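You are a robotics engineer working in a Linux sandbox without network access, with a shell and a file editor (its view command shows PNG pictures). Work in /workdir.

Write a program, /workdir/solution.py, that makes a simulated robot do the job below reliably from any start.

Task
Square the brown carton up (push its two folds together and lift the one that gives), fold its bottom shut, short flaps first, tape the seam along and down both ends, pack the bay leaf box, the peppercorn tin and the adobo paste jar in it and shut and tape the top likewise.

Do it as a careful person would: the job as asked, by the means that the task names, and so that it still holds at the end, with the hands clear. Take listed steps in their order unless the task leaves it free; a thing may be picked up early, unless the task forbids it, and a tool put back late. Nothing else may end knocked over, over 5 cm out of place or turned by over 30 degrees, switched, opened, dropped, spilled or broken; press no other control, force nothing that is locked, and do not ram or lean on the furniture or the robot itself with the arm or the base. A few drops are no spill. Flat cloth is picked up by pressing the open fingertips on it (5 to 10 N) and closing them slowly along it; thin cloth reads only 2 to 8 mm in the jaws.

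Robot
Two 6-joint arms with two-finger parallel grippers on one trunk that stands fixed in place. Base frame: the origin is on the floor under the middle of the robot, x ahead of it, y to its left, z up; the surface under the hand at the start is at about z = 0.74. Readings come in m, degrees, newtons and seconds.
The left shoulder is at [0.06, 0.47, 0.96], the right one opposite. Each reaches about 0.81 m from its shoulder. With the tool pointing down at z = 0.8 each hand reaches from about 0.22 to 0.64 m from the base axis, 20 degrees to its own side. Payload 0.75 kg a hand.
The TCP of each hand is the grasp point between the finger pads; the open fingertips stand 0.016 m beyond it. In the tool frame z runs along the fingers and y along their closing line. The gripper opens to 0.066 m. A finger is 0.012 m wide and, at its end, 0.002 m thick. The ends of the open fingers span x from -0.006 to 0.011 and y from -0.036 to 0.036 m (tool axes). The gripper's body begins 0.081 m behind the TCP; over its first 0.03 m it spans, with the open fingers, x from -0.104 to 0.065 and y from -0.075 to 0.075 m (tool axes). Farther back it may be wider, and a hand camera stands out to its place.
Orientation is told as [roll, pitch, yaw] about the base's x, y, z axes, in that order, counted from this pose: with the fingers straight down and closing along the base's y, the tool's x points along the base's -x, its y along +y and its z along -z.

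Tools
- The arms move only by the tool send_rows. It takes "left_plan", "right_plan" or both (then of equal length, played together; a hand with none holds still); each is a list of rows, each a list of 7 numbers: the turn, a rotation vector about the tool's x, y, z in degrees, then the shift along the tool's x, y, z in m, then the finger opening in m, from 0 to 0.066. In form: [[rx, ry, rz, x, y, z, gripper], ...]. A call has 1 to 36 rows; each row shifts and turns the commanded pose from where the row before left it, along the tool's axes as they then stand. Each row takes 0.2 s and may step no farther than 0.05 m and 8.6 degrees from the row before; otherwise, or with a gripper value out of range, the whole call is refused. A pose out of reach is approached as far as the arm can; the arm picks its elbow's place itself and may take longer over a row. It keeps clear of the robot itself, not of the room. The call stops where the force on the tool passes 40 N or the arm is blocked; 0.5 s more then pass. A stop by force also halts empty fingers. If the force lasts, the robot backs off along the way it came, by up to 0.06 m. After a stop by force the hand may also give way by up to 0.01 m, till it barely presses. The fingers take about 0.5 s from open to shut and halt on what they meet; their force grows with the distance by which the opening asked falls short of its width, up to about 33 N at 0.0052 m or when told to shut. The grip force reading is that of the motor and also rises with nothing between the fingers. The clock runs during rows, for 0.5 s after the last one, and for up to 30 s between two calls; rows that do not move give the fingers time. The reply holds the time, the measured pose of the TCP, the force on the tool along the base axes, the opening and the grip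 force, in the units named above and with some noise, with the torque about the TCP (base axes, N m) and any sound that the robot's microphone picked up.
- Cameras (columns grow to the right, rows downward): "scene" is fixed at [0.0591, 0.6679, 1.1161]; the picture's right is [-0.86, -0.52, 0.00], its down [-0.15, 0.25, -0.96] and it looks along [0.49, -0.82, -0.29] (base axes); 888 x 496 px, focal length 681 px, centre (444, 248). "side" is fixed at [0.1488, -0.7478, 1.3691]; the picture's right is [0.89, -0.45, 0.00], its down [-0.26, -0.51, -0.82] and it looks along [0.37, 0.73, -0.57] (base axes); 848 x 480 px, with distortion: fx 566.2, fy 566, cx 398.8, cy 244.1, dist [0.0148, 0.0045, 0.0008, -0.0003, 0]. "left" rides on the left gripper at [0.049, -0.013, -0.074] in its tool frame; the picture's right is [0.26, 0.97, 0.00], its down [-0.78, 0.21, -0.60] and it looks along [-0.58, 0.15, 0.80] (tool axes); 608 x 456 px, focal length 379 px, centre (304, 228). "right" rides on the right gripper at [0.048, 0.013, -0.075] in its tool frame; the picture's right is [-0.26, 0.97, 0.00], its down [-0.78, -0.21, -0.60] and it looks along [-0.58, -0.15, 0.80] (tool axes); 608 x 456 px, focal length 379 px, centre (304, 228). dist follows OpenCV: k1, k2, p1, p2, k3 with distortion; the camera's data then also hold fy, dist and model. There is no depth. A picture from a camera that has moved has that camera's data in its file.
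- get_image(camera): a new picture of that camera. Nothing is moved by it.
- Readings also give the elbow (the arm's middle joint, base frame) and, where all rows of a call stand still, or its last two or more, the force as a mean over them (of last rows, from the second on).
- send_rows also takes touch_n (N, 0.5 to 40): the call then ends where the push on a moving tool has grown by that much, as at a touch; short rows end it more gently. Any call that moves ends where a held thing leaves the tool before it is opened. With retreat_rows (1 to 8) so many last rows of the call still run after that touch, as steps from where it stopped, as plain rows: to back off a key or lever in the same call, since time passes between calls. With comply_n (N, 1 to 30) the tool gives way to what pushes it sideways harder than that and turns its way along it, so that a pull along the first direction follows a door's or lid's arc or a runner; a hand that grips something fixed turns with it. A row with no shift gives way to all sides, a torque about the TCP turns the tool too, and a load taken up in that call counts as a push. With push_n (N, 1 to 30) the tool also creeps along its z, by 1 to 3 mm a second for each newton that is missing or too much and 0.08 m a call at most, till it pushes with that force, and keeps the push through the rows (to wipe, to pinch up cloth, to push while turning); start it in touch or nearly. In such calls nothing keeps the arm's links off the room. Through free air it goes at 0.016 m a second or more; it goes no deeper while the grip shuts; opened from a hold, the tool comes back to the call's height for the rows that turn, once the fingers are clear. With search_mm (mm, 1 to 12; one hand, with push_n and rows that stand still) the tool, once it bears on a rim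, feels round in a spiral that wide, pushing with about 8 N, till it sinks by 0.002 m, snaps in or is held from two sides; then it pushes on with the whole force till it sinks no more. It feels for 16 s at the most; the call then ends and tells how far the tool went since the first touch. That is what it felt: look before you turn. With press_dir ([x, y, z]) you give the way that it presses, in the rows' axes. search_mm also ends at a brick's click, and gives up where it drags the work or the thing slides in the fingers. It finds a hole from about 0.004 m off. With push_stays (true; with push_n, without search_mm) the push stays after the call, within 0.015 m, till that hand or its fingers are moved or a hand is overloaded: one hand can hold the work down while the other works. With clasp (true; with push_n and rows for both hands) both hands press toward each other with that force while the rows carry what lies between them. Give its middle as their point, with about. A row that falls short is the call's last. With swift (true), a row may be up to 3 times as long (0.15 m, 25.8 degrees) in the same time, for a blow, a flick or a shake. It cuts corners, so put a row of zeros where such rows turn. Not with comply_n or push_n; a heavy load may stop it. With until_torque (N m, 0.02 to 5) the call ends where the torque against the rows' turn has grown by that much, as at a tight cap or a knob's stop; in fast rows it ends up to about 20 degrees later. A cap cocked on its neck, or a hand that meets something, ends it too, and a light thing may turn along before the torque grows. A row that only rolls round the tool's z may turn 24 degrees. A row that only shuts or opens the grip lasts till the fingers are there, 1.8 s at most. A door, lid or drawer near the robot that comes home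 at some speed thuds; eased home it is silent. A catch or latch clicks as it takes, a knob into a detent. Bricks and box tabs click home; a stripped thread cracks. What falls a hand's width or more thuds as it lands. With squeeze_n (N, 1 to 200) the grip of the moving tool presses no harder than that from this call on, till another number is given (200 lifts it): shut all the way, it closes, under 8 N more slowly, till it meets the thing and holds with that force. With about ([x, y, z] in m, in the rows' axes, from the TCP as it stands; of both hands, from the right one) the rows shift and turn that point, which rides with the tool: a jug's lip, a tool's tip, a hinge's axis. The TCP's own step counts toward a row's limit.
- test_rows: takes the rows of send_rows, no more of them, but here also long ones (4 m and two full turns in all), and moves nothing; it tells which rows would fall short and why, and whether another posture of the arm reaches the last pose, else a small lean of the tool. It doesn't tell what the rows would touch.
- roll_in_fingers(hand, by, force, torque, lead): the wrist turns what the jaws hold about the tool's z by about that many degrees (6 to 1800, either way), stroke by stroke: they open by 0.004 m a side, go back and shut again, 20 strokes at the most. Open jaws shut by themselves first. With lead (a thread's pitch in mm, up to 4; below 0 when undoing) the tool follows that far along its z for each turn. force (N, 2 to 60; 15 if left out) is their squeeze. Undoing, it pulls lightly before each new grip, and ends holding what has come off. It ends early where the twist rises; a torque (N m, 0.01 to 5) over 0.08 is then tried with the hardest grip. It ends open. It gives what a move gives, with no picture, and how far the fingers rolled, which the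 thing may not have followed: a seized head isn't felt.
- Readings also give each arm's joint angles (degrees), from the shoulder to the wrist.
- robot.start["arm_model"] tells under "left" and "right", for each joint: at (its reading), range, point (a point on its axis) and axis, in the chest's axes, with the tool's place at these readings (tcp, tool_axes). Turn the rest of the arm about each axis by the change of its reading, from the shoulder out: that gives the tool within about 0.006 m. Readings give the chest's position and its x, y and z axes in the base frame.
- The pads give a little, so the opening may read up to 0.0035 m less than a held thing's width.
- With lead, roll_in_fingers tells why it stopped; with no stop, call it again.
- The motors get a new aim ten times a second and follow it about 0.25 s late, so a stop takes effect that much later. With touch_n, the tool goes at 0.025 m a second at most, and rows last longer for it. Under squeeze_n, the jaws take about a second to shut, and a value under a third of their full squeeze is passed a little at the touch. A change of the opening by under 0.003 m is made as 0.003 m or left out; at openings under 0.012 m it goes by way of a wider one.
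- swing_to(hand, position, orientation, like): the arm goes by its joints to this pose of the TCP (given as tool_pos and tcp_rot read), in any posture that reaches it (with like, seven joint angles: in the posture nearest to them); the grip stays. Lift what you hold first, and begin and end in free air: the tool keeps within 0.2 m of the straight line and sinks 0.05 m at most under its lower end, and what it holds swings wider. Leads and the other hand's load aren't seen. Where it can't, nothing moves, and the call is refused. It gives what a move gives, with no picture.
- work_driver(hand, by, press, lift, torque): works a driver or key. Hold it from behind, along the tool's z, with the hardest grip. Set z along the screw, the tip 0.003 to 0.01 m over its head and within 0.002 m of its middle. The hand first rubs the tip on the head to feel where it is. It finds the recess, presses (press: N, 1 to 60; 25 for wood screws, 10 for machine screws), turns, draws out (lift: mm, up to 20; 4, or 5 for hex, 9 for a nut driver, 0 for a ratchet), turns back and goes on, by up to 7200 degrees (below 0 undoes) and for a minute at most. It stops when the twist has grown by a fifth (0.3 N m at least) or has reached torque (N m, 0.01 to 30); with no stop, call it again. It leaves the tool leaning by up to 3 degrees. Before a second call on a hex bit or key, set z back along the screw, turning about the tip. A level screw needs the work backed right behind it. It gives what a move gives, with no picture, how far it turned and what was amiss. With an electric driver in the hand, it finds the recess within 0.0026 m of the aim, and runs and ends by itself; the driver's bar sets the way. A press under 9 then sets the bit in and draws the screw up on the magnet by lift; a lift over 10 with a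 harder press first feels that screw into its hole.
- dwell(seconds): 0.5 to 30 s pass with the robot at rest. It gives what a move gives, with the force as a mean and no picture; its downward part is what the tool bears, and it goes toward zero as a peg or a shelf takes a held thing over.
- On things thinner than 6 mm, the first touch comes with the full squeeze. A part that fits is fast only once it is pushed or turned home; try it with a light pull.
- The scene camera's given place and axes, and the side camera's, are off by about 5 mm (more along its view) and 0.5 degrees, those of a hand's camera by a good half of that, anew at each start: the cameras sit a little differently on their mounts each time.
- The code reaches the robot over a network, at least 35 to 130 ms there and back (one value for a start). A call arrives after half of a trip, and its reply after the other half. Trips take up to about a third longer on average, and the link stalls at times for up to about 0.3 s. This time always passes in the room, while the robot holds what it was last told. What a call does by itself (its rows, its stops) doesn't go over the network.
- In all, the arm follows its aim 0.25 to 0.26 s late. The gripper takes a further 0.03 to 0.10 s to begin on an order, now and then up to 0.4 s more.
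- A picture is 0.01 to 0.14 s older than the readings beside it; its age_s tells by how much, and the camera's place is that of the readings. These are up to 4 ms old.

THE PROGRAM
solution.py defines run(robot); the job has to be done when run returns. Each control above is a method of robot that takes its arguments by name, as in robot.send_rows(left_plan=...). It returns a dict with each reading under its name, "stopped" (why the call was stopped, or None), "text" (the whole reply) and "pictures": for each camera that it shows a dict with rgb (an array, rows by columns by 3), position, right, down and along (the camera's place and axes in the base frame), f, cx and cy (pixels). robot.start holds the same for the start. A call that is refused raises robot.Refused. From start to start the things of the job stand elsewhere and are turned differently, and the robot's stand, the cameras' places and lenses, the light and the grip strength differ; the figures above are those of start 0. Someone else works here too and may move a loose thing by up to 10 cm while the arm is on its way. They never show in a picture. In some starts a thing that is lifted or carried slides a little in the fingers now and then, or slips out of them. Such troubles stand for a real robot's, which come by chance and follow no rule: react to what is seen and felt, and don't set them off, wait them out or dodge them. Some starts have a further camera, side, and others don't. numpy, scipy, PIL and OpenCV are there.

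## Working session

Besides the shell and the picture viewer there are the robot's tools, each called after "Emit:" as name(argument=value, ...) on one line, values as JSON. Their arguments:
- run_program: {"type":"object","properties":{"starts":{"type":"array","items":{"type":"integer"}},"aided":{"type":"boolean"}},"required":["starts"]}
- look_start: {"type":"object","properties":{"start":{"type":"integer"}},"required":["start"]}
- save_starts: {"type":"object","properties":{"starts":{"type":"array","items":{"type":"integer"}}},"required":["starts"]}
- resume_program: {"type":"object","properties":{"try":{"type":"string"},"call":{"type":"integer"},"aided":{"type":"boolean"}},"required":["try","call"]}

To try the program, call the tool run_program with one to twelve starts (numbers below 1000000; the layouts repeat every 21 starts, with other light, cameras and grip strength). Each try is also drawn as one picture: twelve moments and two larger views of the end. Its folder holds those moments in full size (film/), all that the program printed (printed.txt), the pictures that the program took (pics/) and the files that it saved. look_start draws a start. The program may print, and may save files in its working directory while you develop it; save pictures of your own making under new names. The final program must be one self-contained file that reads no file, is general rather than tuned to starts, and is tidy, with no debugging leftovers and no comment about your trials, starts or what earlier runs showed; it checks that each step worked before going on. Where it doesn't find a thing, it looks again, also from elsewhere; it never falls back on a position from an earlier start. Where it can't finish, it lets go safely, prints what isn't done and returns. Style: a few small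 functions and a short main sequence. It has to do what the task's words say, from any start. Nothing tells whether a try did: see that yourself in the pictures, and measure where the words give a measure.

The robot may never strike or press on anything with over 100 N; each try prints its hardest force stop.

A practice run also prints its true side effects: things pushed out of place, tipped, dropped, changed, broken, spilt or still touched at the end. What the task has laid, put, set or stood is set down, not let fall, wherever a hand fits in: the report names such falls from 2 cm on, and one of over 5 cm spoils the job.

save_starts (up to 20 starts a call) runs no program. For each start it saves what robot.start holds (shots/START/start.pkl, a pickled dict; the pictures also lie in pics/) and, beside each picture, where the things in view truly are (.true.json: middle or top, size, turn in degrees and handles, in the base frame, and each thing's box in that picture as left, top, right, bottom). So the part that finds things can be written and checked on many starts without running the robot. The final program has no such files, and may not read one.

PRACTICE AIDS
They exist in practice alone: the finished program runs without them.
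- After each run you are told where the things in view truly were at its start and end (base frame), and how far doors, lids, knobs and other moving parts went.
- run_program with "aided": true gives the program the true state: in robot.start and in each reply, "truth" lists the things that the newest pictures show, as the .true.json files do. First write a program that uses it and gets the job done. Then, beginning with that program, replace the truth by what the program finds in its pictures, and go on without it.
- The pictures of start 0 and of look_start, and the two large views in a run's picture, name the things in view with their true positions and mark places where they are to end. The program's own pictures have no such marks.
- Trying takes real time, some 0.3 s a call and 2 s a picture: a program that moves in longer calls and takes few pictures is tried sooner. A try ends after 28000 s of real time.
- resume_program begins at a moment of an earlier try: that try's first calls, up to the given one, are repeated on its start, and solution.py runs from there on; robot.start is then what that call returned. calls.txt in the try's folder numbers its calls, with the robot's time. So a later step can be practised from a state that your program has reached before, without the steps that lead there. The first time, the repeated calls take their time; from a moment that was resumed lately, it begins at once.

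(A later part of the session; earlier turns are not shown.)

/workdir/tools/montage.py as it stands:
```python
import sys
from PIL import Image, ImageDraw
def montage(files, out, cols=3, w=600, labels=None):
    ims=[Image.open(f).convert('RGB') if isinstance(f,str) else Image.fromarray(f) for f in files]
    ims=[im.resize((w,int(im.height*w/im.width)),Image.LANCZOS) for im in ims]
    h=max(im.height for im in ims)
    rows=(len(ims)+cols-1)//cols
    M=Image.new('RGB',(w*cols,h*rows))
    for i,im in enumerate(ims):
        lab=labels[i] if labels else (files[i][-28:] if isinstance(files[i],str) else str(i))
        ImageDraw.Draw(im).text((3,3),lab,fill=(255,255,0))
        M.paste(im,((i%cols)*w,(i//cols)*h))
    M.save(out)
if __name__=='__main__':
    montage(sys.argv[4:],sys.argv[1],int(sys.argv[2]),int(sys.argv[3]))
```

View /workdir/view/a.png

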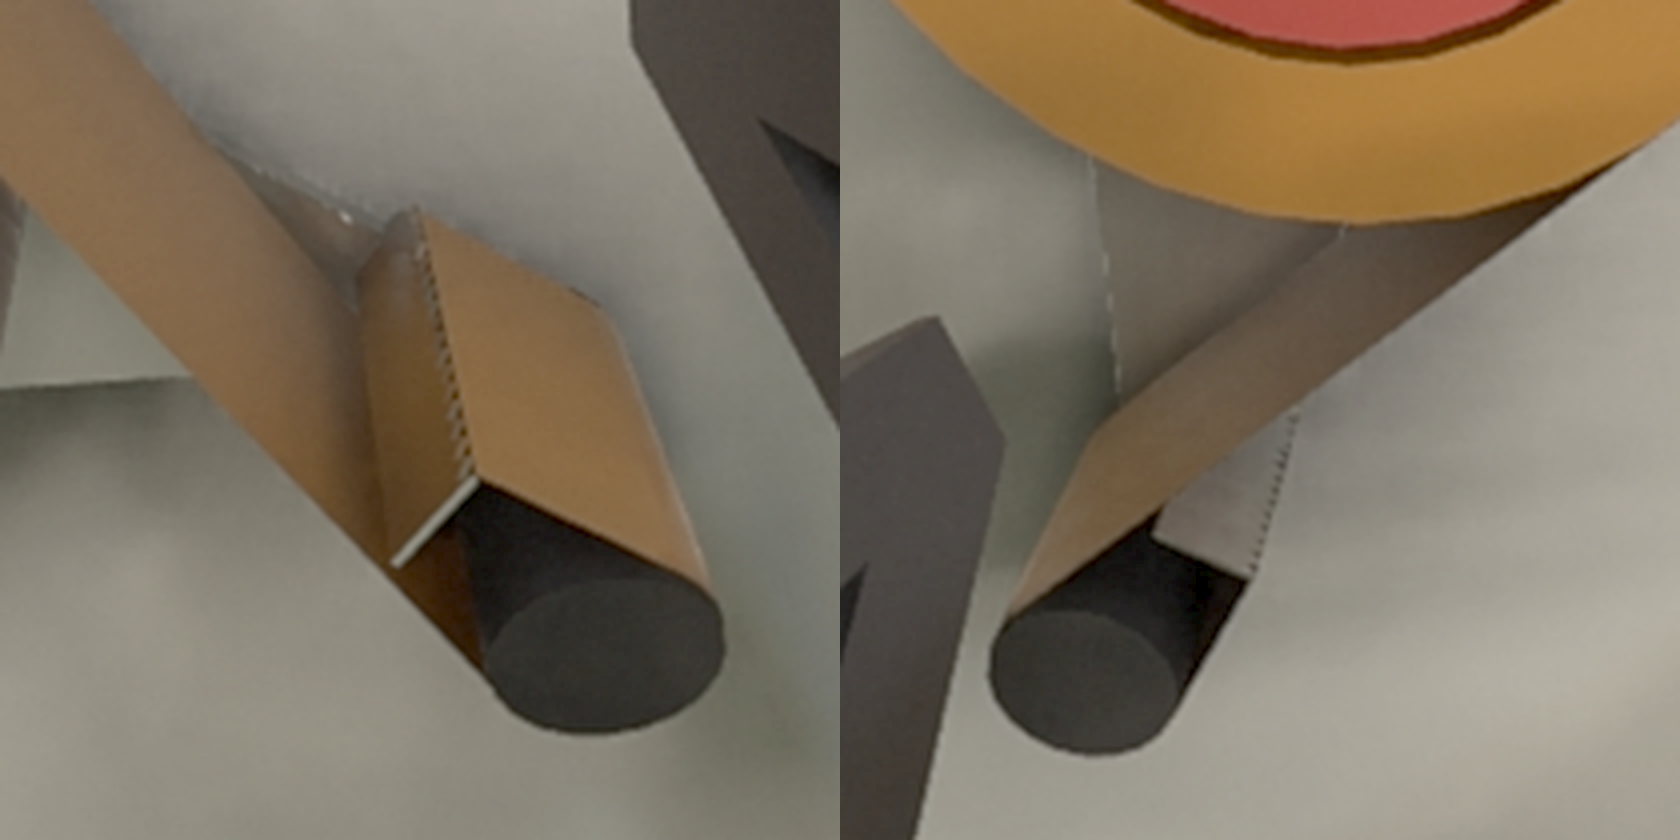

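```bash
cd /workdir; cat > dev/core.py <<'E'
import time, pickle, math
import numpy as np
import cv2
from scipy.spatial.transform import Rotation as Rot
from scipy.optimize import least_squares
np.set_printoptions(precision=4, suppress=True, linewidth=160)
V = lambda *a: np.array(a, float)
X, Y, Z = np.eye(3)
DOWN = np.diag([-1., 1., -1.])
TABLE = 0.74
OPEN = 0.066
def unit(v): return np.asarray(v, float) / np.linalg.norm(v)
def turn(axis, deg): return Rot.from_rotvec(unit(axis) * np.radians(deg)).as_matrix()
def rpy(r, p, y): return Rot.from_euler('xyz', [r, p, y], degrees=True).as_matrix() @ DOWN
def to_rpy(R): return Rot.from_matrix(R @ DOWN).as_euler('xyz', degrees=True)
def rotvec(R): return Rot.from_matrix(R).as_rotvec()
def frame(z, x):
    z = unit(z); x = unit(x - z * (x @ z))
    return np.column_stack([x, np.cross(z, x), z])
def rz(a): c, s = math.cos(a), math.sin(a); return np.array([[c, -s, 0], [s, c, 0], [0, 0, 1.]])
def ry(a): c, s = math.cos(a), math.sin(a); return np.array([[c, 0, s], [0, 1., 0], [-s, 0, c]])
def rx(a): c, s = math.cos(a), math.sin(a); return np.array([[1., 0, 0], [0, c, -s], [0, s, c]])
SHOULDER = {'left': V(0.06, 0.47, 0.96), 'right': V(0.06, -0.47, 0.96)}
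MIRROR = {'left': V(-1, 1, 1, -1, 1, -1), 'right': V(1, 1, 1, 1, 1, 1)}
LO, HI = np.radians([-175, -104, 2, -175, -105, -175]), np.radians([175, 70, 178, 175, 126, 175])
TOOL = np.array([[0, 0, 1.], [0, 1, 0], [-1, 0, 0]])
UPPER, FORE, HAND = V(0.06, 0, 0.3), 0.3, 0.1997
def joints(rep, h): return np.radians(np.delete(rep[h + '_joint angles'], 2)) * MIRROR[h]
def chain(h, q):
    R1 = rz(q[0]); R2 = R1 @ ry(q[1]); R3 = R1 @ ry(q[1] + q[2] - np.pi / 2)
    R4 = R3 @ rx(q[3]); R5 = R4 @ ry(q[4]); R6 = R5 @ rx(q[5])
    s = SHOULDER[h]; e = s + R2 @ UPPER; w = e + R3[:, 0] * FORE
    return w + R6[:, 0] * HAND, R6 @ TOOL, np.array([s, s, e, w, w, w]), np.array([Z, R1[:, 1], R1[:, 1], R3[:, 0], R4[:, 1], R5[:, 0]])
def fk(h, q): return chain(h, q)[:2]
def jac(h, q):
    p, R, P, A = chain(h, q)
    return np.vstack([np.cross(A, p - P).T, A.T])
def ik(h, p, R, near=None):
    d = p - R[:, 2] * HAND - SHOULDER[h]
    r, L, U = math.hypot(d[0], d[1]), np.linalg.norm(d), np.linalg.norm(UPPER)
    if L > U + FORE - 0.002 or L < 0.1: return None
    a = math.atan2(r, d[2]) - math.acos((U * U + L * L - FORE * FORE) / (2 * U * L))
    b = math.pi - math.acos((U * U + FORE * FORE - L * L) / (2 * U * FORE))
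    off = math.atan2(UPPER[0], UPPER[2])
    q = [math.atan2(d[1], d[0]), a - off, b + off]
    M = (rz(q[0]) @ ry(q[1] + q[2] - np.pi / 2)).T @ R @ TOOL.T
    out = []
    for s in (1, -1):
        out.append(V(*q, math.atan2(s * M[1, 0], -s * M[2, 0]), s * math.acos(np.clip(M[0, 0], -1, 1)), math.atan2(s * M[0, 1], s * M[0, 2])))
    q = out[0] if near is None else min(out, key=lambda c: np.abs(c - near).sum())
    return q if np.all(q > LO) and np.all(q < HI) else None
E
python3 - <<'E'
exec(open('dev/core.py').read())
for s in (0,3,12):
  d=pickle.load(open(f'shots/{s}/start.pkl','rb'))
  for h in ('left','right'):
    q=joints(d,h); p,R=fk(h,q); print(h,p-d[h+'_tool_pos'],to_rpy(R)-d[h+'_tcp_rot'], np.degrees(ik(h,p,R)-q))
    m=d['arm_model'][h]; P,A=chain(h,q)[2:]
    print((A*np.delete(np.array(m['axis']),2,0)).sum(1)*MIRROR[h])
    c=d['pictures'][h]; p=np.array(d[h+'_tool_pos']); R=rpy(*d[h+'_tcp_rot'])
    print(R.T@(c['position']-p), R.T@c['right'],R.T@c['down'],R.T@c['along'],c['f'],c['rgb'].shape)
for s in range(20):
  d=pickle.load(open(f'shots/{s}/start.pkl','rb'))
  print(s,[(k,round(c['f']),c['rgb'].shape[:2],c['cx'],c['cy'],c.get('dist'),c.get('model')) for k,c in d['pictures'].items()])
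E
```

```text
left [-0.     -0.0006  0.0003] [-0.0672  0.0253  0.0034] [ 0. -0.  0.  0.  0. -0.]
[1. 1. 1. 1. 1. 1.]
[ 0.0494 -0.013  -0.0736] [0.2563 0.9666 0.0005] [-0.7752  0.2058 -0.5972] [-0.5773  0.1528  0.8022] 378.9 (456, 608, 3)
right [ 0.0006  0.0002 -0.0001] [ 0.0295  0.0374 -0.0043] [ 0. -0. -0.  0.  0.  0.]
[1. 1. 1. 1. 1. 1.]
[ 0.0488  0.0128 -0.0739] [-0.2558  0.9667 -0.0007] [-0.7754 -0.2056 -0.597 ] [-0.5773 -0.1523  0.8022] 378.9 (456, 608, 3)
left [ 0.0001 -0.0007 -0.0007] [ 0.0307 -0.0056 -0.1184] [0. 0. 0. 0. 0. 0.]
[1. 1. 1. 1. 1. 1.]
[ 0.0481 -0.0132 -0.0742] [0.2566 0.9665 0.0007] [-0.7746  0.206  -0.598 ] [-0.5781  0.1529  0.8015] 378.9 (456, 608, 3)
right [0.0001 0.0002 0.    ] [-0.0035  0.0217 -0.0027] [ 0.  0. -0. -0.  0. -0.]
[1. 1. 1. 1. 1. 1.]
[ 0.0479  0.0124 -0.0739] [-0.2553  0.9669 -0.0002] [-0.775  -0.2048 -0.5981] [-0.5783 -0.1525  0.8015] 378.9 (456, 608, 3)
left [ 0.0005  0.0001 -0.0005] [-0.036   0.0192 -0.0116] [-0. -0.  0. -0.  0. -0.]
[1. 1. 1. 1. 1. 1.]
[ 0.0483 -0.0129 -0.074 ] [0.2571 0.9664 0.0003] [-0.7752  0.2064 -0.597 ] [-0.577   0.1532  0.8022] 378.9 (456, 608, 3)
right [-0.0002  0.0003  0.    ] [ 0.0526  0.0709 -0.0188] [ 0.  0. -0.  0.  0.  0.]
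[1. 1. 1. 1. 1. 1.]
[ 0.049   0.0122 -0.0739] [-0.256   0.9667 -0.0003] [-0.7753 -0.2056 -0.5973] [-0.5774 -0.1526  0.8021] 378.9 (456, 608, 3)
0 [('scene', 681, (496, 888), 444.0, 248.0, None, None), ('right', 379, (456, 608), 304.0, 228.0, None, None), ('left', 379, (456, 608), 304.0, 228.0, None, None), ('side', 566, (480, 848), 398.8, 244.1, array([ 0.0148,  0.0045,  0.0008, -0.0003,  0.    ]), 'radial')]
1 [('scene', 649, (496, 888), 444.0, 248.0, None, None), ('right', 379, (456, 608), 304.0, 228.0, None, None), ('left', 379, (456, 608), 304.0, 228.0, None, None), ('side', 620, (480, 848), 398.8, 244.1, array([ 0.0148,  0.0045,  0.0008, -0.0003,  0.    ]), 'radial')]
2 [('scene', 678, (496, 888), 444.0, 248.0, None, None), ('right', 379, (456, 608), 304.0, 228.0, None, None), ('left', 379, (456, 608), 304.0, 228.0, None, None), ('side', 677, (480, 848), 398.8, 244.1, array([ 0.0148,  0.0045,  0.0008, -0.0003,  0.    ]), 'radial')]
3 [('scene', 681, (496, 888), 444.0, 248.0, None, None), ('right', 379, (456, 608), 304.0, 228.0, None, None), ('left', 379, (456, 608), 304.0, 228.0, None, None), ('side', 677, (480, 848), 398.8, 244.1, array([ 0.0148,  0.0045,  0.0008, -0.0003,  0.    ]), 'radial')]
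4 [('scene', 681, (496, 888), 444.0, 248.0, None, None), ('right', 379, (456, 608), 304.0, 228.0, None, None), ('left', 379, (456, 608), 304.0, 228.0, None, None), ('side', 677, (480, 848), 398.8, 244.1, array([ 0.0148,  0.0045,  0.0008, -0.0003,  0.    ]), 'radial')]
5 [('scene', 681, (496, 888), 444.0, 248.0, None, None), ('right', 379, (456, 608), 304.0, 228.0, None, None), ('left', 379, (456, 608), 304.0, 228.0, None, None), ('side', 677, (480, 848), 398.8, 244.1, array([ 0.0148,  0.0045,  0.0008, -0.0003,  0.    ]), 'radial')]
6 [('scene', 556, (496, 888), 444.0, 248.0, None, None), ('right', 379, (456, 608), 304.0, 228.0, None, None), ('left', 379, (456, 608), 304.0, 228.0, None, None), ('side', 459, (480, 848), 398.8, 244.1, array([ 0.0148,  0.0045,  0.0008, -0.0003,  0.    ]), 'radial')]
7 [('scene', 681, (496, 888), 444.0, 248.0, None, None), ('right', 379, (456, 608), 304.0, 228.0, None, None), ('left', 379, (456, 608), 304.0, 228.0, None, None), ('side', 677, (480, 848), 398.8, 244.1, array([ 0.0148,  0.0045,  0.0008, -0.0003,  0.    ]), 'radial')]
8 [('scene', 681, (496, 888), 444.0, 248.0, None, None), ('right', 379, (456, 608), 304.0, 228.0, None, None), ('left', 379, (456, 608), 304.0, 228.0, None, None), ('side', 570, (480, 848), 398.8, 244.1, array([ 0.0148,  0.0045,  0.0008, -0.0003,  0.    ]), 'radial')]
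9 [('scene', 669, (496, 888), 444.0, 248.0, None, None), ('right', 379, (456, 608), 304.0, 228.0, None, None), ('left', 379, (456, 608), 304.0, 228.0, None, None), ('side', 496, (480, 848), 398.8, 244.1, array([ 0.0148,  0.0045,  0.0008, -0.0003,  0.    ]), 'radial')]
10 [('scene', 681, (496, 888), 444.0, 248.0, None, None), ('right', 379, (456, 608), 304.0, 228.0, None, None), ('left', 379, (456, 608), 304.0, 228.0, None, None), ('side', 543, (480, 848), 398.8, 244.1, array([ 0.0148,  0.0045,  0.0008, -0.0003,  0.    ]), 'radial')]
11 [('scene', 681, (496, 888), 444.0, 248.0, None, None), ('right', 379, (456, 608), 304.0, 228.0, None, None), ('left', 379, (456, 608), 304.0, 228.0, None, None), ('side', 677, (480, 848), 398.8, 244.1, array([ 0.0148,  0.0045,  0.0008, -0.0003,  0.    ]), 'radial')]
12 [('scene', 681, (496, 888), 444.0, 248.0, None, None), ('right', 379, (456, 608), 304.0, 228.0, None, None), ('left', 379, (456, 608), 304.0, 228.0, None, None), ('side', 583, (480, 848), 398.8, 244.1, array([ 0.0148,  0.0045,  0.0008, -0.0003,  0.    ]), 'radial')]
13 [('scene', 681, (496, 888), 444.0, 248.0, None, None), ('right', 379, (456, 608), 304.0, 228.0, None, None), ('left', 379, (456, 608), 304.0, 228.0, None, None), ('side', 677, (480, 848), 398.8, 244.1, array([ 0.0148,  0.0045,  0.0008, -0.0003,  0.    ]), 'radial')]
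14 [('scene', 645, (496, 888), 444.0, 248.0, None, None), ('right', 379, (456, 608), 304.0, 228.0, None, None), ('left', 379, (456, 608), 304.0, 228.0, None, None), ('side', 624, (480, 848), 398.8, 244.1, array([ 0.0148,  0.0045,  0.0008, -0.0003,  0.    ]), 'radial')]
15 [('scene', 681, (496, 888), 444.0, 248.0, None, None), ('right', 379, (456, 608), 304.0, 228.0, None, None), ('left', 379, (456, 608), 304.0, 228.0, None, None), ('side', 477, (480, 848), 398.8, 244.1, array([ 0.0148,  0.0045,  0.0008, -0.0003,  0.    ]), 'radial')]
16 [('scene', 659, (496, 888), 444.0, 248.0, None, None), ('right', 379, (456, 608), 304.0, 228.0, None, None), ('left', 379, (456, 608), 304.0, 228.0, None, None), ('side', 677, (480, 848), 398.8, 244.1, array([ 0.0148,  0.0045,  0.0008, -0.0003,  0.    ]), 'radial')]
17 [('scene', 681, (496, 888), 444.0, 248.0, None, None), ('right', 379, (456, 608), 304.0, 228.0, None, None), ('left', 379, (456, 608), 304.0, 228.0, None, None), ('side', 677, (480, 848), 398.8, 244.1, array([ 0.0148,  0.0045,  0.0008, -0.0003,  0.    ]), 'radial')]
18 [('scene', 681, (496, 888), 444.0, 248.0, None, None), ('right', 379, (456, 608), 304.0, 228.0, None, None), ('left', 379, (456, 608), 304.0, 228.0, None, None), ('side', 677, (480, 848), 398.8, 244.1, array([ 0.0148,  0.0045,  0.0008, -0.0003,  0.    ]), 'radial')]
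19 [('scene', 681, (496, 888), 444.0, 248.0, None, None), ('right', 379, (456, 608), 304.0, 228.0, None, None), ('left', 379, (456, 608), 304.0, 228.0, None, None), ('side', 677, (480, 848), 398.8, 244.1, array([ 0.0148,  0.0045,  0.0008, -0.0003,  0.    ]), 'radial')]
```

```bash
cd /workdir; cat > dev/drv0.py <<'E'
CAM = {'left': (V(0.0485, -0.013, -0.074), np.column_stack([V(0.2565, 0.9665, 0), V(-0.775, 0.206, -0.5975), V(-0.5775, 0.153, 0.802)])),
       'right': (V(0.0485, 0.013, -0.074), np.column_stack([V(-0.2565, 0.9665, 0), V(-0.775, -0.206, -0.5975), V(-0.5775, -0.153, 0.802)]))}
def pose(rep, h): return np.array(rep[h + '_tool_pos']), rpy(*rep[h + '_tcp_rot'])
class Drv:
    def __init__(s, robot):
        s.robot = robot; s.rep = robot.start; s.log = []
        s.cmd = {h: [pose(s.rep, h)[0], DOWN.copy(), OPEN] for h in SHOULDER}
        s.note('start', s.rep)
    def note(s, kind, rep, **kw):
        s.log.append(dict(kind=kind, rep=rep, cmd={h: [np.copy(x) for x in c] for h, c in s.cmd.items()}, **kw))
    def save(s): pickle.dump(s.log, open('log.pkl', 'wb'))
    def send(s, paths, **kw):
        n = max(len(p) for p in paths.values())
        for i in range(0, n, 36):
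            plans = {}
            for h, path in paths.items():
                rows = []
                for k in range(i, min(n, i + 36)):
                    p, R, g = path[min(k, len(path) - 1)]
                    p0, R0, _ = s.cmd[h]
                    rows.append([float(x) for x in (*np.degrees(rotvec(R0.T @ R)), *(R0.T @ (p - p0)), g)])
                    s.cmd[h] = [p, R, g]
                plans[h + '_plan'] = rows
            s.rep = s.robot.send_rows(**plans, **kw); s.note('move', s.rep)
            if s.rep['stopped']: print('STOPPED', s.rep['stopped']); break
        return s.rep
    def jpath(s, h, q1, g=OPEN):
        q0 = ik(h, *s.cmd[h][:2], joints(s.rep, h))
        for n in range(1, 200):
            P = [fk(h, q0 + (q1 - q0) * i / n) for i in range(n + 1)]
            if all(np.linalg.norm(a[0] - b[0]) < 0.04 and np.degrees(np.linalg.norm(rotvec(a[1].T @ b[1]))) < 8 for a, b in zip(P, P[1:])): break
        return [(p, R, g) for p, R in P[1:]]
    def line(s, h, p1, R1=None, g=None, step=0.03, deg=7, n=None, start=None):
        p0, R0, g0 = start or s.cmd[h]
        R1 = R0 if R1 is None else R1; g = g0 if g is None else g
        rv = rotvec(R0.T @ R1)
        if n is None: n = int(max(1, np.ceil(np.linalg.norm(p1 - p0) / step), np.ceil(np.degrees(np.linalg.norm(rv)) / deg)))
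        return [(p0 + (p1 - p0) * i / n, R0 @ Rot.from_rotvec(rv * i / n).as_matrix(), g) for i in range(1, n + 1)]
    def pic(s, cam):
        r = s.robot.get_image(camera=cam); s.note('pic', r, cam=cam, last=s.rep); return r['pictures'][cam]
E
cat > dev/e2.py <<'E'
def run(robot):
    d = Drv(robot); rng = np.random.default_rng(1)
    T = {t['name']: t for t in robot.start['truth']}
    c = np.array(T['brown carton inside']['top']); yaw = np.radians(T['brown carton inside']['yaw'])
    c = c + rz(yaw) @ V(0.075, 0.045, 0); c[2] = 0.75
    park = {'left': V(0.35, 0.45, 1.05), 'right': V(0.35, -0.55, 1.05)}
    for h, o in (('right', 'left'), ('left', 'right')):
        d.send({o: d.jpath(o, ik(o, park[o], DOWN))})
        qs = []
        while len(qs) < 22:
            p = V(rng.uniform(0.25, 0.5), c[1] + (rng.uniform(-0.3, 0.25) if h == 'right' else rng.uniform(-0.1, 0.35)), rng.uniform(0.9, 1.15))
            R = Rot.random(random_state=rng).as_matrix()
            q = ik(h, p, R)
            if q is None or q[4] < 0.35 or q[4] > 2.0 or abs(q[3]) > 1.7 or abs(q[5]) > 2.6 or q[2] < 0.5 or R[2, 2] > 0: continue
            cp = p + R @ CAM[h][0]; C = R @ CAM[h][1]
            v = C.T @ (c - cp)
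            if v[2] < 0.25 or abs(v[0] / v[2]) > 0.15 or abs(v[1] / v[2] + 0.15) > 0.15 or (cp - c)[2] / np.linalg.norm(cp - c) < 0.6: continue
            if (p - R[:, 2] * 0.2)[0] > 0.52: continue
            qs.append(q)
        cur = joints(d.rep, h)
        while qs:
            k = int(np.argmin([np.abs(q - cur).max() for q in qs])); cur = qs.pop(k)
            d.send({h: d.jpath(h, cur)}); d.pic(h)
            p, R = pose(d.rep, h)
            print(h, np.degrees(cur).round(), p - d.cmd[h][0], np.degrees(joints(d.rep, h) - cur).round(2), d.rep[h + '_wrist_force'])
    d.pic('scene'); d.save()
E
cat dev/core.py dev/drv0.py dev/e2.py > solution.py
```

```text
(no output)
```

Emit:
run_program(starts=[6,18,10], aided=true)

```text
start 6: the program ran to its end; ended at 99 s after 91 calls; force stops 0; side effects: none; picture: runs/004_start6/film.png
truly, at the start (base frame, m): brown carton middle [0.397, -0.098, 0.742], turned -81.0 degrees; bay leaf box middle [0.381, 0.252, 0.762], turned 76.0 degrees; brown carton inside top [0.353, -0.105, 0.818], turned -81.0 degrees; peppercorn tin middle [0.457, 0.227, 0.764], turned 72.0 degrees; adobo paste jar middle [0.533, 0.201, 0.764], turned 72.0 degrees; pink tray middle [0.457, 0.227, 0.747], turned 72.0 degrees; brown carton left bottom flap middle [0.308, -0.077, 0.748], turned to 0.0 degrees (shut 90.0, open 0.0); brown carton front bottom flap middle [0.31, -0.112, 0.742], turned to 0.0 degrees (shut 90.0, open 0.0); brown carton left wall middle [0.392, -0.063, 0.748], turned to 2.0 degrees (shut 90.0, open 0.0); brown carton back bottom flap middle [0.334, -0.26, 0.751], turned to 0.0 degrees (shut 90.0, open 0.0); brown carton back wall middle [0.422, -0.245, 0.751], turned to 178.0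 degrees (shut 90.0, open 0.0); brown carton left top flap middle [0.476, -0.049, 0.748], turned to 0.0 degrees (shut 90.0, open 0.0); brown carton front top flap middle [0.485, -0.083, 0.742], turned to 0.0 degrees (shut 90.0, open 0.0); brown carton back top flap middle [0.509, -0.231, 0.751], turned to 0.0 degrees (shut 90.0, open 0.0); leaflet middle [0.68, -0.208, 0.873], turned -92.0 degrees; red tape gun middle [0.425, -0.502, 0.769], turned 1.0 degrees
truly, at the end (base frame, m): brown carton middle [0.397, -0.098, 0.742], turned -81.0 degrees; bay leaf box middle [0.381, 0.252, 0.762], turned 76.0 degrees; brown carton inside top [0.353, -0.105, 0.818], turned -81.0 degrees; peppercorn tin middle [0.457, 0.227, 0.764], turned 72.0 degrees; adobo paste jar middle [0.533, 0.201, 0.764], turned 72.0 degrees; red tape gun middle [0.425, -0.502, 0.769], turned 1.0 degrees; brown carton left bottom flap middle [0.308, -0.077, 0.748], turned to 0.0 degrees (shut 90.0, open 0.0); brown carton left wall middle [0.392, -0.063, 0.748], turned to 2.0 degrees (shut 90.0, open 0.0); brown carton front bottom flap middle [0.31, -0.112, 0.742], turned to 0.0 degrees (shut 90.0, open 0.0); brown carton right bottom flap middle [0.344, -0.294, 0.744], turned to -0.0 degrees (shut 90.0, open 0.0); brown carton left top flap middle [0.476, -0.049, 0.748], turned to 0.0 degrees (shut 90.0, open 0.0); brown carton right wall middle [0.427, -0.28, 0.744], turned to 2.0 degrees (shut 90.0, open 0.0); brown carton front top flap middle [0.485, -0.083, 0.742], turned to 0.0 degrees (shut 90.0, open 0.0); brown carton back bottom flap middle [0.334, -0.26, 0.751], turned to 0.0 degrees (shut 90.0, open 0.0); brown carton back wall middle [0.422, -0.245, 0.751], turned to 178.0 degrees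 (shut 90.0, open 0.0)
truly, parts that move: brown carton left bottom flap turns from 90 (shut) to 0 (open) degrees: 0 at the start, 0 to 0 on the way, 0 at the end; brown carton front bottom flap turns from 90 (shut) to 0 (open) degrees: 0 at the start, 0 to 0 on the way, 0 at the end; brown carton left wall turns from 90 (shut) to 0 (open) degrees: 2 at the start, 2 to 2 on the way, 2 at the end; brown carton back bottom flap turns from 90 (shut) to 0 (open) degrees: 0 at the start, 0 to 0 on the way, 0 at the end; brown carton back wall turns from 90 (shut) to 0 (open) degrees: 178 at the start, 178 to 178 on the way, 178 at the end; brown carton left top flap turns from 90 (shut) to 0 (open) degrees: 0 at the start, 0 to 0 on the way, 0 at the end; brown carton front top flap turns from 90 (shut) to 0 (open) degrees: 0 at the start, 0 to 0 on the way, 0 at the end; brown carton back top flap turns from 90 (shut) to 0 (open) degrees: 0 at the start, 0 to 0 on the way, 0 at the end
7 -0.09] [-6.2, 7.1, -2.0]
left [-33.  -4. 111. -59.  66. -25.] [ 0.004  0.    -0.003] [ 0.27  1.34 -1.48  1.03  1.13 -0.54] [7.0, -5.4, 0.1]
left [-44.  12. 111. -77.  44. -17.] [-0.0013  0.0007  0.0025] [ 0.11 -0.22 -0.62  1.6   0.86 -1.43] [-0.6, 2.0, 3.2]
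left [-37.  17. 110. -94.  53.  -9.] [-0.0021  0.001  -0.001 ] [-0.17 -0.33 -0.16  1.67 -0.45 -1.48] [-6.0, 4.7, 1.2]
left [-32.  37.  76. -82.  69. -49.] [-0.0017  0.0016 -0.    ] [-0.03 -0.45  0.61  0.27 -0.1  -0.6 ] [-9.5, 5.2, 1.2]
left [-46.  36.  72. -42.  59. -17.] [-0.0013  0.0031 -0.0061] [ 0.17  0.84 -0.54  0.4   1.34 -0.93] [-4.2, 5.6, -1.6]
left [-52.  10.  83. -28.  58. -46.] [ 0.0038 -0.0016 -0.0077] [ 0.3   1.88 -1.52  0.19  1.45  0.17] [7.5, -9.5, 2.5]
left [-53. -20. 115. -44.  32. -90.] [ 0.0034 -0.0027 -0.0021] [ 0.25  1.32 -1.53  1.47  1.47 -1.26] [5.5, -4.4, 2.1]
left [-54.  18.  66. -13.  92.   4.] [0.0014 0.0008 0.0019] [ 0.29  0.54 -1.16 -0.17  1.08 -0.44] [-6.8, 9.6, -5.2]
left [-68.  22.  61.  16.  86.  27.] [-0.0009  0.0011 -0.    ] [ 0.06  0.75 -1.38 -0.2   1.71  0.75] [-4.3, 11.2, -6.5]
left [-64.  27.  83.  -4.  52.   6.] [-0.0013  0.0012  0.0056] [-0.16 -0.23 -0.87  0.44  1.73  0.08] [0.0, -0.1, 3.9]
left [-47.  13.  90. -19.  69.  43.] [ 0.0008 -0.0008 -0.006 ] [-0.18  1.46 -1.06  0.65  1.02 -0.82] [8.4, -8.7, 0.4]
left [-55.  11.  97.  23.  37.  68.] [ 0.0009 -0.0001 -0.0071] [ 0.13  1.24 -1.07 -1.24  1.51  1.18] [7.8, -9.3, 0.0]
left [-61.   3. 107.  39.  37.  60.] [ 0.0006 -0.0007 -0.0044] [ 0.1   1.   -1.09 -1.76  1.21  1.91] [5.4, -9.3, 0.1]
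left [-69. -17. 111.  41.  46.  81.] [ 0.002   0.0002 -0.0006] [ 0.5   0.63 -0.95 -1.38  0.81  1.75] [3.5, -6.8, 2.9]
left [-74.  -9. 124.  68.  31.  49.] [0.0016 0.0022 0.0056] [ 0.25 -0.52 -0.75 -2.24  0.75  2.57] [0.3, -0.6, 3.0]
left [-85.   7. 128.  95.  55.  26.] [0.0016 0.0011 0.0041] [ 0.32 -0.66 -0.39 -1.12 -0.33  1.69] [-0.1, -1.9, 3.8]
left [-76.  23.  99.  70.  44.  34.] [-0.0007  0.0039  0.0026] [-0.12 -0.51  0.21 -0.65  0.89  1.68] [-1.9, 7.9, 0.7]
left [-86.  42.  78.  86.  66.  51.] [-0.0006  0.0027 -0.0019] [ 0.   -0.27  0.39 -0.79 -0.11  0.85] [0.2, 11.1, 2.3]
left [-71.  -2. 108.  40.  42.  31.] [ 0.0001 -0.0024 -0.0039] [-0.19  1.21 -1.09 -0.48  1.19  1.21] [2.3, -10.6, -0.3]
left [-90.  60.  40.  76.  80. 107.] [ 0.0006  0.0018 -0.0024] [ 0.13 -0.24  0.73 -0.44 -0.18  0.61] [0.3, 5.0, 2.7]
left [-70.  33.  31.  24.  99.  66.] [ 0.0014 -0.0059 -0.014 ] [-0.26  4.1  -4.71  0.67  2.74  1.88] [1.3, -3.9, -2.2]

start 18: the program ran to its end; ended at 95 s after 91 calls; force stops 0; side effects: none; picture: runs/004_start18/film.png
truly, at the start (base frame, m): brown carton middle [0.445, -0.097, 0.742], turned -80.0 degrees; bay leaf box middle [0.356, 0.173, 0.762], turned 80.0 degrees; brown carton inside top [0.401, -0.105, 0.818], turned -80.0 degrees; peppercorn tin middle [0.433, 0.154, 0.764], turned 76.0 degrees; adobo paste jar middle [0.511, 0.134, 0.764], turned 76.0 degrees; brown carton left bottom flap middle [0.355, -0.078, 0.748], turned to 0.0 degrees (shut 90.0, open 0.0); brown carton front bottom flap middle [0.357, -0.113, 0.742], turned to 0.0 degrees (shut 90.0, open 0.0); brown carton left wall middle [0.438, -0.062, 0.748], turned to 2.0 degrees (shut 90.0, open 0.0); pink tray middle [0.433, 0.154, 0.747],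 turned 76.0 degrees; brown carton back bottom flap middle [0.384, -0.26, 0.751], turned to 0.0 degrees (shut 90.0, open 0.0); brown carton back wall middle [0.472, -0.244, 0.751], turned to 178.0 degrees (shut 90.0, open 0.0); brown carton left top flap middle [0.522, -0.047, 0.748], turned to 0.0 degrees (shut 90.0, open 0.0); brown carton front top flap middle [0.532, -0.081, 0.742], turned to 0.0 degrees (shut 90.0, open 0.0); brown carton back top flap middle [0.559, -0.228, 0.751], turned to 0.0 degrees (shut 90.0, open 0.0); leaflet middle [0.726, -0.105, 0.873], turned -91.0 degrees
truly, at the end (base frame, m): brown carton middle [0.445, -0.097, 0.742], turned -80.0 degrees; bay leaf box middle [0.356, 0.173, 0.762], turned 80.0 degrees; brown carton inside top [0.401, -0.105, 0.818], turned -80.0 degrees; peppercorn tin middle [0.433, 0.154, 0.764], turned 76.0 degrees; adobo paste jar middle [0.511, 0.134, 0.764], turned 76.0 degrees; red tape gun middle [0.466, -0.513, 0.769], turned -11.0 degrees; pink tray middle [0.433, 0.154, 0.747], turned 76.0 degrees; brown carton right bottom flap middle [0.394, -0.294, 0.744], turned to -0.0 degrees (shut 90.0, open 0.0); brown carton back bottom flap middle [0.384, -0.26, 0.751], turned to 0.0 degrees (shut 90.0, open 0.0); brown carton right wall middle [0.478, -0.279, 0.744], turned to 2.0 degrees (shut 90.0, open 0.0); brown carton left wall middle [0.438, -0.062, 0.748], turned to 2.0 degrees (shut 90.0, open 0.0); brown carton left bottom flap middle [0.355, -0.078, 0.748], turned to 0.0 degrees (shut 90.0, open 0.0); brown carton left top flap middle [0.522, -0.047, 0.748], turned to 0.0 degrees (shut 90.0, open 0.0); brown carton back wall middle [0.472, -0.244, 0.751], turned to 178.0 degrees (shut 90.0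, open 0.0)
truly, parts that move: brown carton left bottom flap turns from 90 (shut) to 0 (open) degrees: 0 at the start, 0 to 0 on the way, 0 at the end; brown carton front bottom flap turns from 90 (shut) to 0 (open) degrees: 0 at the start, 0 to 0 on the way, 0 at the end; brown carton left wall turns from 90 (shut) to 0 (open) degrees: 2 at the start, 2 to 2 on the way, 2 at the end; brown carton back bottom flap turns from 90 (shut) to 0 (open) degrees: 0 at the start, 0 to 0 on the way, 0 at the end; brown carton back wall turns from 90 (shut) to 0 (open) degrees: 178 at the start, 178 to 178 on the way, 178 at the end; brown carton left top flap turns from 90 (shut) to 0 (open) degrees: 0 at the start, 0 to 0 on the way, 0 at the end; brown carton front top flap turns from 90 (shut) to 0 (open) degrees: 0 at the start, 0 to 0 on the way, 0 at the end; brown carton back top flap turns from 90 (shut) to 0 (open) degrees: 0 at the start, 0 to 0 on the way, 0 at the end
6, -3.0]
left [-52.  10.  83. -28.  58. -45.] [ 0.0009  0.0036 -0.0014] [ 0.51  0.23 -0.23 -0.26  1.16  0.25] [-6.9, 7.2, -4.4]
left [-56.   9.  69. -18.  73. -40.] [ 0.0017 -0.0011 -0.0124] [ 0.32  1.44 -0.23 -0.44  1.   -0.14] [1.0, -0.3, -5.5]
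left [-57.  19.  68. -26.  66. -38.] [ 0.0026  0.0002 -0.0002] [ 0.25  1.21 -2.26  0.46  2.2  -0.88] [-4.4, 8.8, -2.8]
left [-46.  36.  72. -42.  59. -17.] [0.0037 0.0004 0.0062] [ 0.3   0.59 -2.4   1.35  2.18 -1.48] [1.8, -1.0, 3.8]
left [-48.  10.  87. -35.  65. -10.] [ 0.0032 -0.0029 -0.0026] [ 0.05  1.67 -2.15  0.52  1.66 -1.21] [7.8, -8.9, 0.8]
left [-53.  12.  87.  -9.  57.   9.] [0.0001 0.0009 0.0023] [ 0.23  0.34 -1.21 -0.41  1.72  0.03] [-1.6, 3.3, 1.0]
left [-68.  22.  62.  16.  86.  27.] [-0.0014 -0.0006  0.001 ] [ 0.02  0.77 -1.53 -0.39  1.44  0.34] [-4.6, 12.2, -5.8]
left [-70.  33.  32.  23.  99.  65.] [ 0.0017 -0.0016 -0.    ] [ 0.3   3.15 -6.01 -0.4   3.38  1.49] [-5.0, 14.4, -9.0]
left [-90.  60.  41.  76.  80. 107.] [-0.0001  0.0005  0.0038] [ 0.03 -0.06 -0.92 -0.91  0.31  0.87] [-0.4, -1.7, 3.4]
left [-81.  38.  44.  52.  71. 148.] [ 0.0014 -0.0038 -0.0175] [ 0.05  2.81 -2.45 -0.6   1.5   1.79] [-0.7, -3.3, -3.8]
left [-57.  26.  77.  28.  31. 129.] [ 0.0014 -0.0014 -0.0156] [ 0.    1.99 -1.22 -0.98  1.32  1.23] [8.6, -13.5, -0.3]
left [-69. -18. 111.  41.  46.  81.] [ 0.0014 -0.007   0.    ] [-0.08  1.71 -2.   -1.11  0.84  1.25] [3.9, -7.1, 2.9]
left [-61.   3. 107.  39.  37.  60.] [-0.0029  0.0008 -0.0004] [-0.38  0.15 -0.58 -0.95  1.58  1.46] [-4.6, 7.1, -1.2]
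left [-55.  10.  97.  23.  37.  68.] [-0.0031 -0.001  -0.0005] [-0.46  0.18 -0.37  0.    1.    0.5 ] [-5.0, 7.4, -2.4]
left [-76.  23. 100.  70.  44.  34.] [-0.0021 -0.0059  0.0037] [-0.16  0.24 -1.64 -2.26 -0.05  2.31] [0.7, -0.1, 2.9]
left [-86.  42.  79.  86.  66.  51.] [-0.0009  0.0011 -0.0019] [-0.   -0.2   0.16 -0.77 -0.39  0.63] [-0.8, 11.3, 2.4]
left [-83.  14.  95.  56.  70.  10.] [-0.0024 -0.0045 -0.0055] [-0.39  1.4  -1.07 -0.19  0.59  1.35] [1.4, -11.2, -1.4]
left [-66.  10.  92.  -2.  42. -78.] [-0.0013  0.0007 -0.013 ] [-0.04  1.55 -0.53 -0.26  1.56  0.37] [-0.5, -1.5, -4.2]
left [-54.  26.  85. -33.  36. -55.] [-0.0007  0.0052 -0.0016] [ 0.36 -0.11  0.04  0.52  1.46 -0.09] [-5.1, 8.0, 1.1]
left [-53. -20. 115. -44.  32. -90.] [ 0.0018 -0.0057 -0.0009] [-0.08  1.57 -1.85  1.09  1.26 -0.82] [3.8, -7.1, 2.6]
left [-24. -11. 124. -82.  46. -42.] [ 0.0007 -0.0014  0.0059] [-0.26 -0.2  -1.35  2.16 -0.17 -2.66] [0.8, -1.5, 3.8]

start 10: the program ran to its end; ended at 95 s after 91 calls; force stops 0; side effects: none; picture: runs/004_start10/film.png
truly, at the start (base frame, m): brown carton middle [0.423, -0.038, 0.742], turned -91.0 degrees; bay leaf box middle [0.579, 0.196, 0.762], turned -166.0 degrees; brown carton inside top [0.379, -0.037, 0.818], turned -91.0 degrees; peppercorn tin middle [0.565, 0.275, 0.764], turned -170.0 degrees; adobo paste jar middle [0.55, 0.353, 0.764], turned -170.0 degrees; pink tray middle [0.565, 0.275, 0.747], turned -170.0 degrees; brown carton left bottom flap middle [0.339, -0.001, 0.748], turned to 0.0 degrees (shut 90.0, open 0.0); brown carton front bottom flap middle [0.335, -0.036, 0.742], turned to 0.0 degrees (shut 90.0, open 0.0); brown carton left wall middle [0.424, -0.003, 0.748], turned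 to 2.0 degrees (shut 90.0, open 0.0); brown carton back bottom flap middle [0.332, -0.186, 0.751], turned to 0.0 degrees (shut 90.0, open 0.0); brown carton right bottom flap middle [0.335, -0.221, 0.744], turned to -0.0 degrees (shut 90.0, open 0.0); brown carton back wall middle [0.421, -0.188, 0.751], turned to 178.0 degrees (shut 90.0, open 0.0); brown carton left top flap middle [0.509, -0.004, 0.748], turned to 0.0 degrees (shut 90.0, open 0.0); brown carton right wall middle [0.42, -0.223, 0.744], turned to 2.0 degrees (shut 90.0, open 0.0); brown carton front top flap middle [0.512, -0.039, 0.742], turned to 0.0 degrees (shut 90.0, open 0.0); brown carton back top flap middle [0.51, -0.189, 0.751], turned to 0.0 degrees (shut 90.0, open 0.0)
truly, at the end (base frame, m): brown carton middle [0.423, -0.038, 0.742], turned -91.0 degrees; bay leaf box middle [0.579, 0.196, 0.762], turned -166.0 degrees; brown carton inside top [0.379, -0.037, 0.818], turned -91.0 degrees; peppercorn tin middle [0.565, 0.275, 0.764], turned -170.0 degrees; adobo paste jar middle [0.55, 0.353, 0.764], turned -170.0 degrees; brown carton left wall middle [0.424, -0.003, 0.748], turned to 2.0 degrees (shut 90.0, open 0.0); brown carton left top flap middle [0.509, -0.004, 0.748], turned to 0.0 degrees (shut 90.0, open 0.0); brown carton front top flap middle [0.512, -0.039, 0.742], turned to 0.0 degrees (shut 90.0, open 0.0); brown carton left bottom flap middle [0.339, -0.001, 0.748], turned to 0.0 degrees (shut 90.0, open 0.0); brown carton front bottom flap middle [0.335, -0.036, 0.742], turned to 0.0 degrees (shut 90.0, open 0.0); brown carton back wall middle [0.421, -0.188, 0.751], turned to 178.0 degrees (shut 90.0, open 0.0); brown carton back top flap middle [0.51, -0.189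, 0.751], turned to 0.0 degrees (shut 90.0, open 0.0); pink tray middle [0.565, 0.275, 0.747], turned -170.0 degrees; red tape gun middle [0.456, -0.462, 0.769], turned -9.0 degrees; brown carton back bottom flap middle [0.332, -0.186, 0.751], turned to 0.0 degrees (shut 90.0, open 0.0); brown carton right wall middle [0.42, -0.223, 0.744], turned to 2.0 degrees (shut 90.0, open 0.0)
truly, parts that move: brown carton left bottom flap turns from 90 (shut) to 0 (open) degrees: 0 at the start, 0 to 0 on the way, 0 at the end; brown carton front bottom flap turns from 90 (shut) to 0 (open) degrees: 0 at the start, 0 to 0 on the way, 0 at the end; brown carton left wall turns from 90 (shut) to 0 (open) degrees: 2 at the start, 2 to 2 on the way, 2 at the end; brown carton back bottom flap turns from 90 (shut) to 0 (open) degrees: 0 at the start, 0 to 0 on the way, 0 at the end; brown carton right bottom flap turns from 90 (shut) to 0 (open) degrees: -0 at the start, -0 to -0 on the way, -0 at the end; brown carton back wall turns from 90 (shut) to 0 (open) degrees: 178 at the start, 178 to 178 on the way, 178 at the end; brown carton left top flap turns from 90 (shut) to 0 (open) degrees: 0 at the start, 0 to 0 on the way, 0 at the end; brown carton right wall turns from 90 (shut) to 0 (open) degrees: 2 at the start, 2 to 2 on the way, 2 at the end
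7.5, -4.6, 5.1]
left [-24.  -9. 117. -58.  73. -19.] [0.0013 0.0004 0.0049] [-0.06 -0.15 -1.18  0.95  0.49 -1.12] [-0.3, -1.7, 3.3]
left [-36.   6. 120. -76.  50. -12.] [-0.0014  0.0012  0.007 ] [ 0.13 -0.9  -0.69  1.81  0.81 -1.88] [0.6, 0.6, 4.1]
left [-26.  32.  86. -81.  74. -43.] [-0.0002  0.0022 -0.0015] [ 0.18 -0.14  0.14  0.68  0.01 -0.51] [-8.9, 3.4, 0.6]
left [-41.  28.  85. -45.  58.  -8.] [-0.0017  0.0018 -0.0123] [ 0.27  1.82 -0.67  0.02  1.34 -0.62] [6.0, -4.3, -3.4]
left [-46.   2.  94. -31.  59. -38.] [ 0.005  -0.0028 -0.0022] [ 0.31  1.69 -1.95  0.07  1.33 -0.55] [6.6, -7.0, 0.8]
left [-43. -28. 122. -51.  40. -81.] [ 0.0012 -0.0019 -0.0003] [ 0.17  0.87 -1.04  0.63  1.17 -0.12] [4.6, -4.4, 2.9]
left [-61.  18.  98.  -6.  46.  11.] [-0.0007  0.0048  0.0007] [ 0.2  -0.3   0.18  0.02  1.14 -0.11] [-3.9, 7.6, -0.2]
left [-65.  10.  79.  16.  80.  28.] [ 0.0017  0.0005 -0.0101] [ 0.33  1.47 -0.31 -0.33  0.72  0.39] [1.2, -1.0, -5.6]
left [-68.  16.  60.  22.  88.  64.] [ 0.0008  0.0001 -0.0011] [ 0.27  0.75 -1.02 -0.39  1.    0.65] [-3.5, 11.3, -6.9]
left [-41.   5. 100. -20.  68.  50.] [ 0.0034 -0.0004 -0.0043] [ 0.12  1.68 -1.59  0.61  1.5   0.21] [9.2, -6.8, 0.4]
left [-49.   2. 108.  19.  33.  75.] [ 0.0025 -0.0003 -0.0068] [ 0.3   1.35 -1.01 -0.89  1.05  0.72] [7.2, -8.5, 0.1]
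left [-56.  -6. 118.  37.  32.  65.] [ 0.0036 -0.0001 -0.0029] [ 0.67  1.06 -1.28 -2.23  0.97  2.31] [5.1, -7.4, 1.6]
left [-63. -28. 119.  35.  44.  89.] [ 0.0042 -0.0026 -0.0004] [ 0.6   1.11 -0.94 -0.37 -0.    0.61] [3.7, -4.7, 2.4]
left [-70. -20. 135.  66.  27.  53.] [0.0018 0.0004 0.0056] [ 0.26 -0.3  -1.   -2.34  0.69  2.72] [-0.5, -1.4, 3.0]
left [-67. -12. 119.  38.  39.  34.] [-0.001   0.0017 -0.    ] [ 0.07 -0.21  0.02 -0.66  0.4   1.74] [-2.5, 6.4, -3.6]
left [-74.  14. 114.  76.  40.  27.] [ 0.0004  0.0034 -0.0005] [ 0.27 -0.27  0.13 -1.34 -0.    1.39] [-1.7, 6.9, 1.8]
left [-86.  33.  97.  90.  65.  42.] [-0.0007  0.0033 -0.0016] [ 0.01 -0.5   0.88 -0.31 -0.4   0.16] [0.4, 8.1, 1.8]
left [-90.  45.  70.  79.  77.  93.] [ 0.0021  0.0021 -0.0005] [ 0.3  -0.34  0.63 -0.09 -0.35  0.46] [0.5, 11.8, 1.6]
left [-71.  33.  55.  29.  65. 125.] [ 0.0034  0.0003 -0.02  ] [ 0.19  2.26 -0.79  0.21  1.    0.58] [0.4, -3.1, -3.1]
left [-81.  30.  67.  51.  58. 149.] [ 0.0018 -0.0003 -0.0164] [ 0.26  1.65 -0.51 -0.78  0.45  0.5 ] [1.7, -16.5, -0.1]
left [-39.  45.  50. -27.  79.  89.] [ 0.0019  0.0023 -0.0024] [ 0.18  1.   -1.68  0.64  1.37 -0.6 ] [-13.5, 10.6, -1.9]
```

```bash
cd /workdir; ls -la --time-style=full-iso runs/*/log.pkl runs/*/solution.py
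```

```text
-rw-r--r-- 1 agent agent     2312 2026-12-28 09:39:52.461363650 +0000 runs/003_start6/solution.py
-rw-r--r-- 1 agent agent 42534485 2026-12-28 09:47:39.913141012 +0000 runs/004_start10/log.pkl
-rw-r--r-- 1 agent agent     6863 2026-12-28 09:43:48.435642242 +0000 runs/004_start10/solution.py
-rw-r--r-- 1 agent agent 42521484 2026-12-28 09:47:37.885140926 +0000 runs/004_start18/log.pkl
-rw-r--r-- 1 agent agent     6863 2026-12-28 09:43:48.040815479 +0000 runs/004_start18/solution.py
-rw-r--r-- 1 agent agent 42523760 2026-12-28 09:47:55.029141650 +0000 runs/004_start6/log.pkl
-rw-r--r-- 1 agent agent     6863 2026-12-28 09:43:48.846983326 +0000 runs/004_start6/solution.py
```

```bash
cd /workdir; cat > tools/common.py <<'E'
import sys; sys.path.insert(0,'/workdir/tools')
exec(open('/workdir/dev/core.py').read()); exec(open('/workdir/dev/drv0.py').read())
from montage import montage
def camRT(c): return np.array(c['position']), np.column_stack([c['right'],c['down'],c['along']])
def proj(c,P,pos=None,C=None):
    if pos is None: pos,C=camRT(c)
    v=(np.atleast_2d(P)-pos)@C; x=v[:,:2]/v[:,2:]
    if 'dist' in c:
        k1,k2,p1,p2,k3=c['dist']; r2=(x**2).sum(1); a,b=x[:,0],x[:,1]; k=1+k1*r2+k2*r2**2+k3*r2**3
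        x=np.column_stack([a*k+2*p1*a*b+p2*(r2+2*a*a), b*k+p1*(r2+2*b*b)+2*p2*a*b])
    return x*[c['f'],c.get('fy',c['f'])]+[c['cx']-0.5,c['cy']-0.5]
def carton_frame(truth):
    T={t['name']:t for t in truth}
    t=T['brown carton']; return np.array(t['centre']), rz(np.radians(t['yaw']))
E
python3 - <<'E'
exec(open('tools/common.py').read())
# carton parts in the carton frame, averaged over the starts
import json,glob,collections
acc=collections.defaultdict(list)
for s in range(20):
    T={}
    for f in glob.glob(f'shots/{s}/pics/*.true.json'):
        for t in json.load(open(f))['things']: T[t['name']]=t
    if 'brown carton' not in T or 'brown carton back wall' not in T: continue
    c=np.array(T['brown carton']['centre']); a=np.radians(T['brown carton']['yaw'])
    for n,t in T.items():
        if 'flap' in n or 'wall' in n:
            acc[n].append(np.r_[rz(a).T@(t['centre']-c),rz(a).T@(t['pivot']-c)])
for n,v in acc.items(): print(n,len(v),np.mean(v,0))
L=pickle.load(open('runs/004_start6/log.pkl','rb'))
c,R=carton_frame(L[0]['rep']['truth'])
ims=[]
for e in L:
    if e['kind']=='pic' and e['cam']!='scene':
        cam=e['rep']['pictures'][e['cam']]; im=cam['rgb'].copy()
        P=np.array([[-.11,-.127,.006],[.26,-.127,.009],[.26,.127,.009],[-.11,.127,.006]])@R.T+c
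        cv2.polylines(im,[proj(cam,P).round().astype(np.int32)],True,(0,255,0),1); ims.append(im)
montage(ims[::4],'view/a.png',4,480)
E
```

```text
brown carton front bottom flap 18 [-0.0002 -0.0887  0.     -0.0002 -0.0506  0.    ]
brown carton left bottom flap 18 [-0.0352 -0.0849  0.006  -0.0353 -0.0467  0.006 ]
brown carton back bottom flap 18 [ 0.1497 -0.0889  0.009   0.1498 -0.0508  0.009 ]
brown carton right bottom flap 13 [ 0.1846 -0.0853  0.002   0.1848 -0.0471  0.002 ]
brown carton left wall 18 [-0.0352  0.0001  0.006   0.0398 -0.      0.007 ]
brown carton back wall 18 [ 0.1497 -0.0001  0.009   0.2599 -0.0002  0.007 ]
brown carton right wall 13 [ 0.185  -0.0005  0.002   0.11   -0.0002  0.001 ]
brown carton left top flap 17 [-0.0352  0.0851  0.006  -0.0351  0.0469  0.006 ]
brown carton front top flap 18 [-0.0001  0.0889  0.     -0.0001  0.0507  0.    ]
brown carton back top flap 18 [0.1499 0.0888 0.009  0.1499 0.0506 0.009 ]
brown carton right top flap 6 [0.185  0.085  0.002  0.185  0.0468 0.002 ]
```

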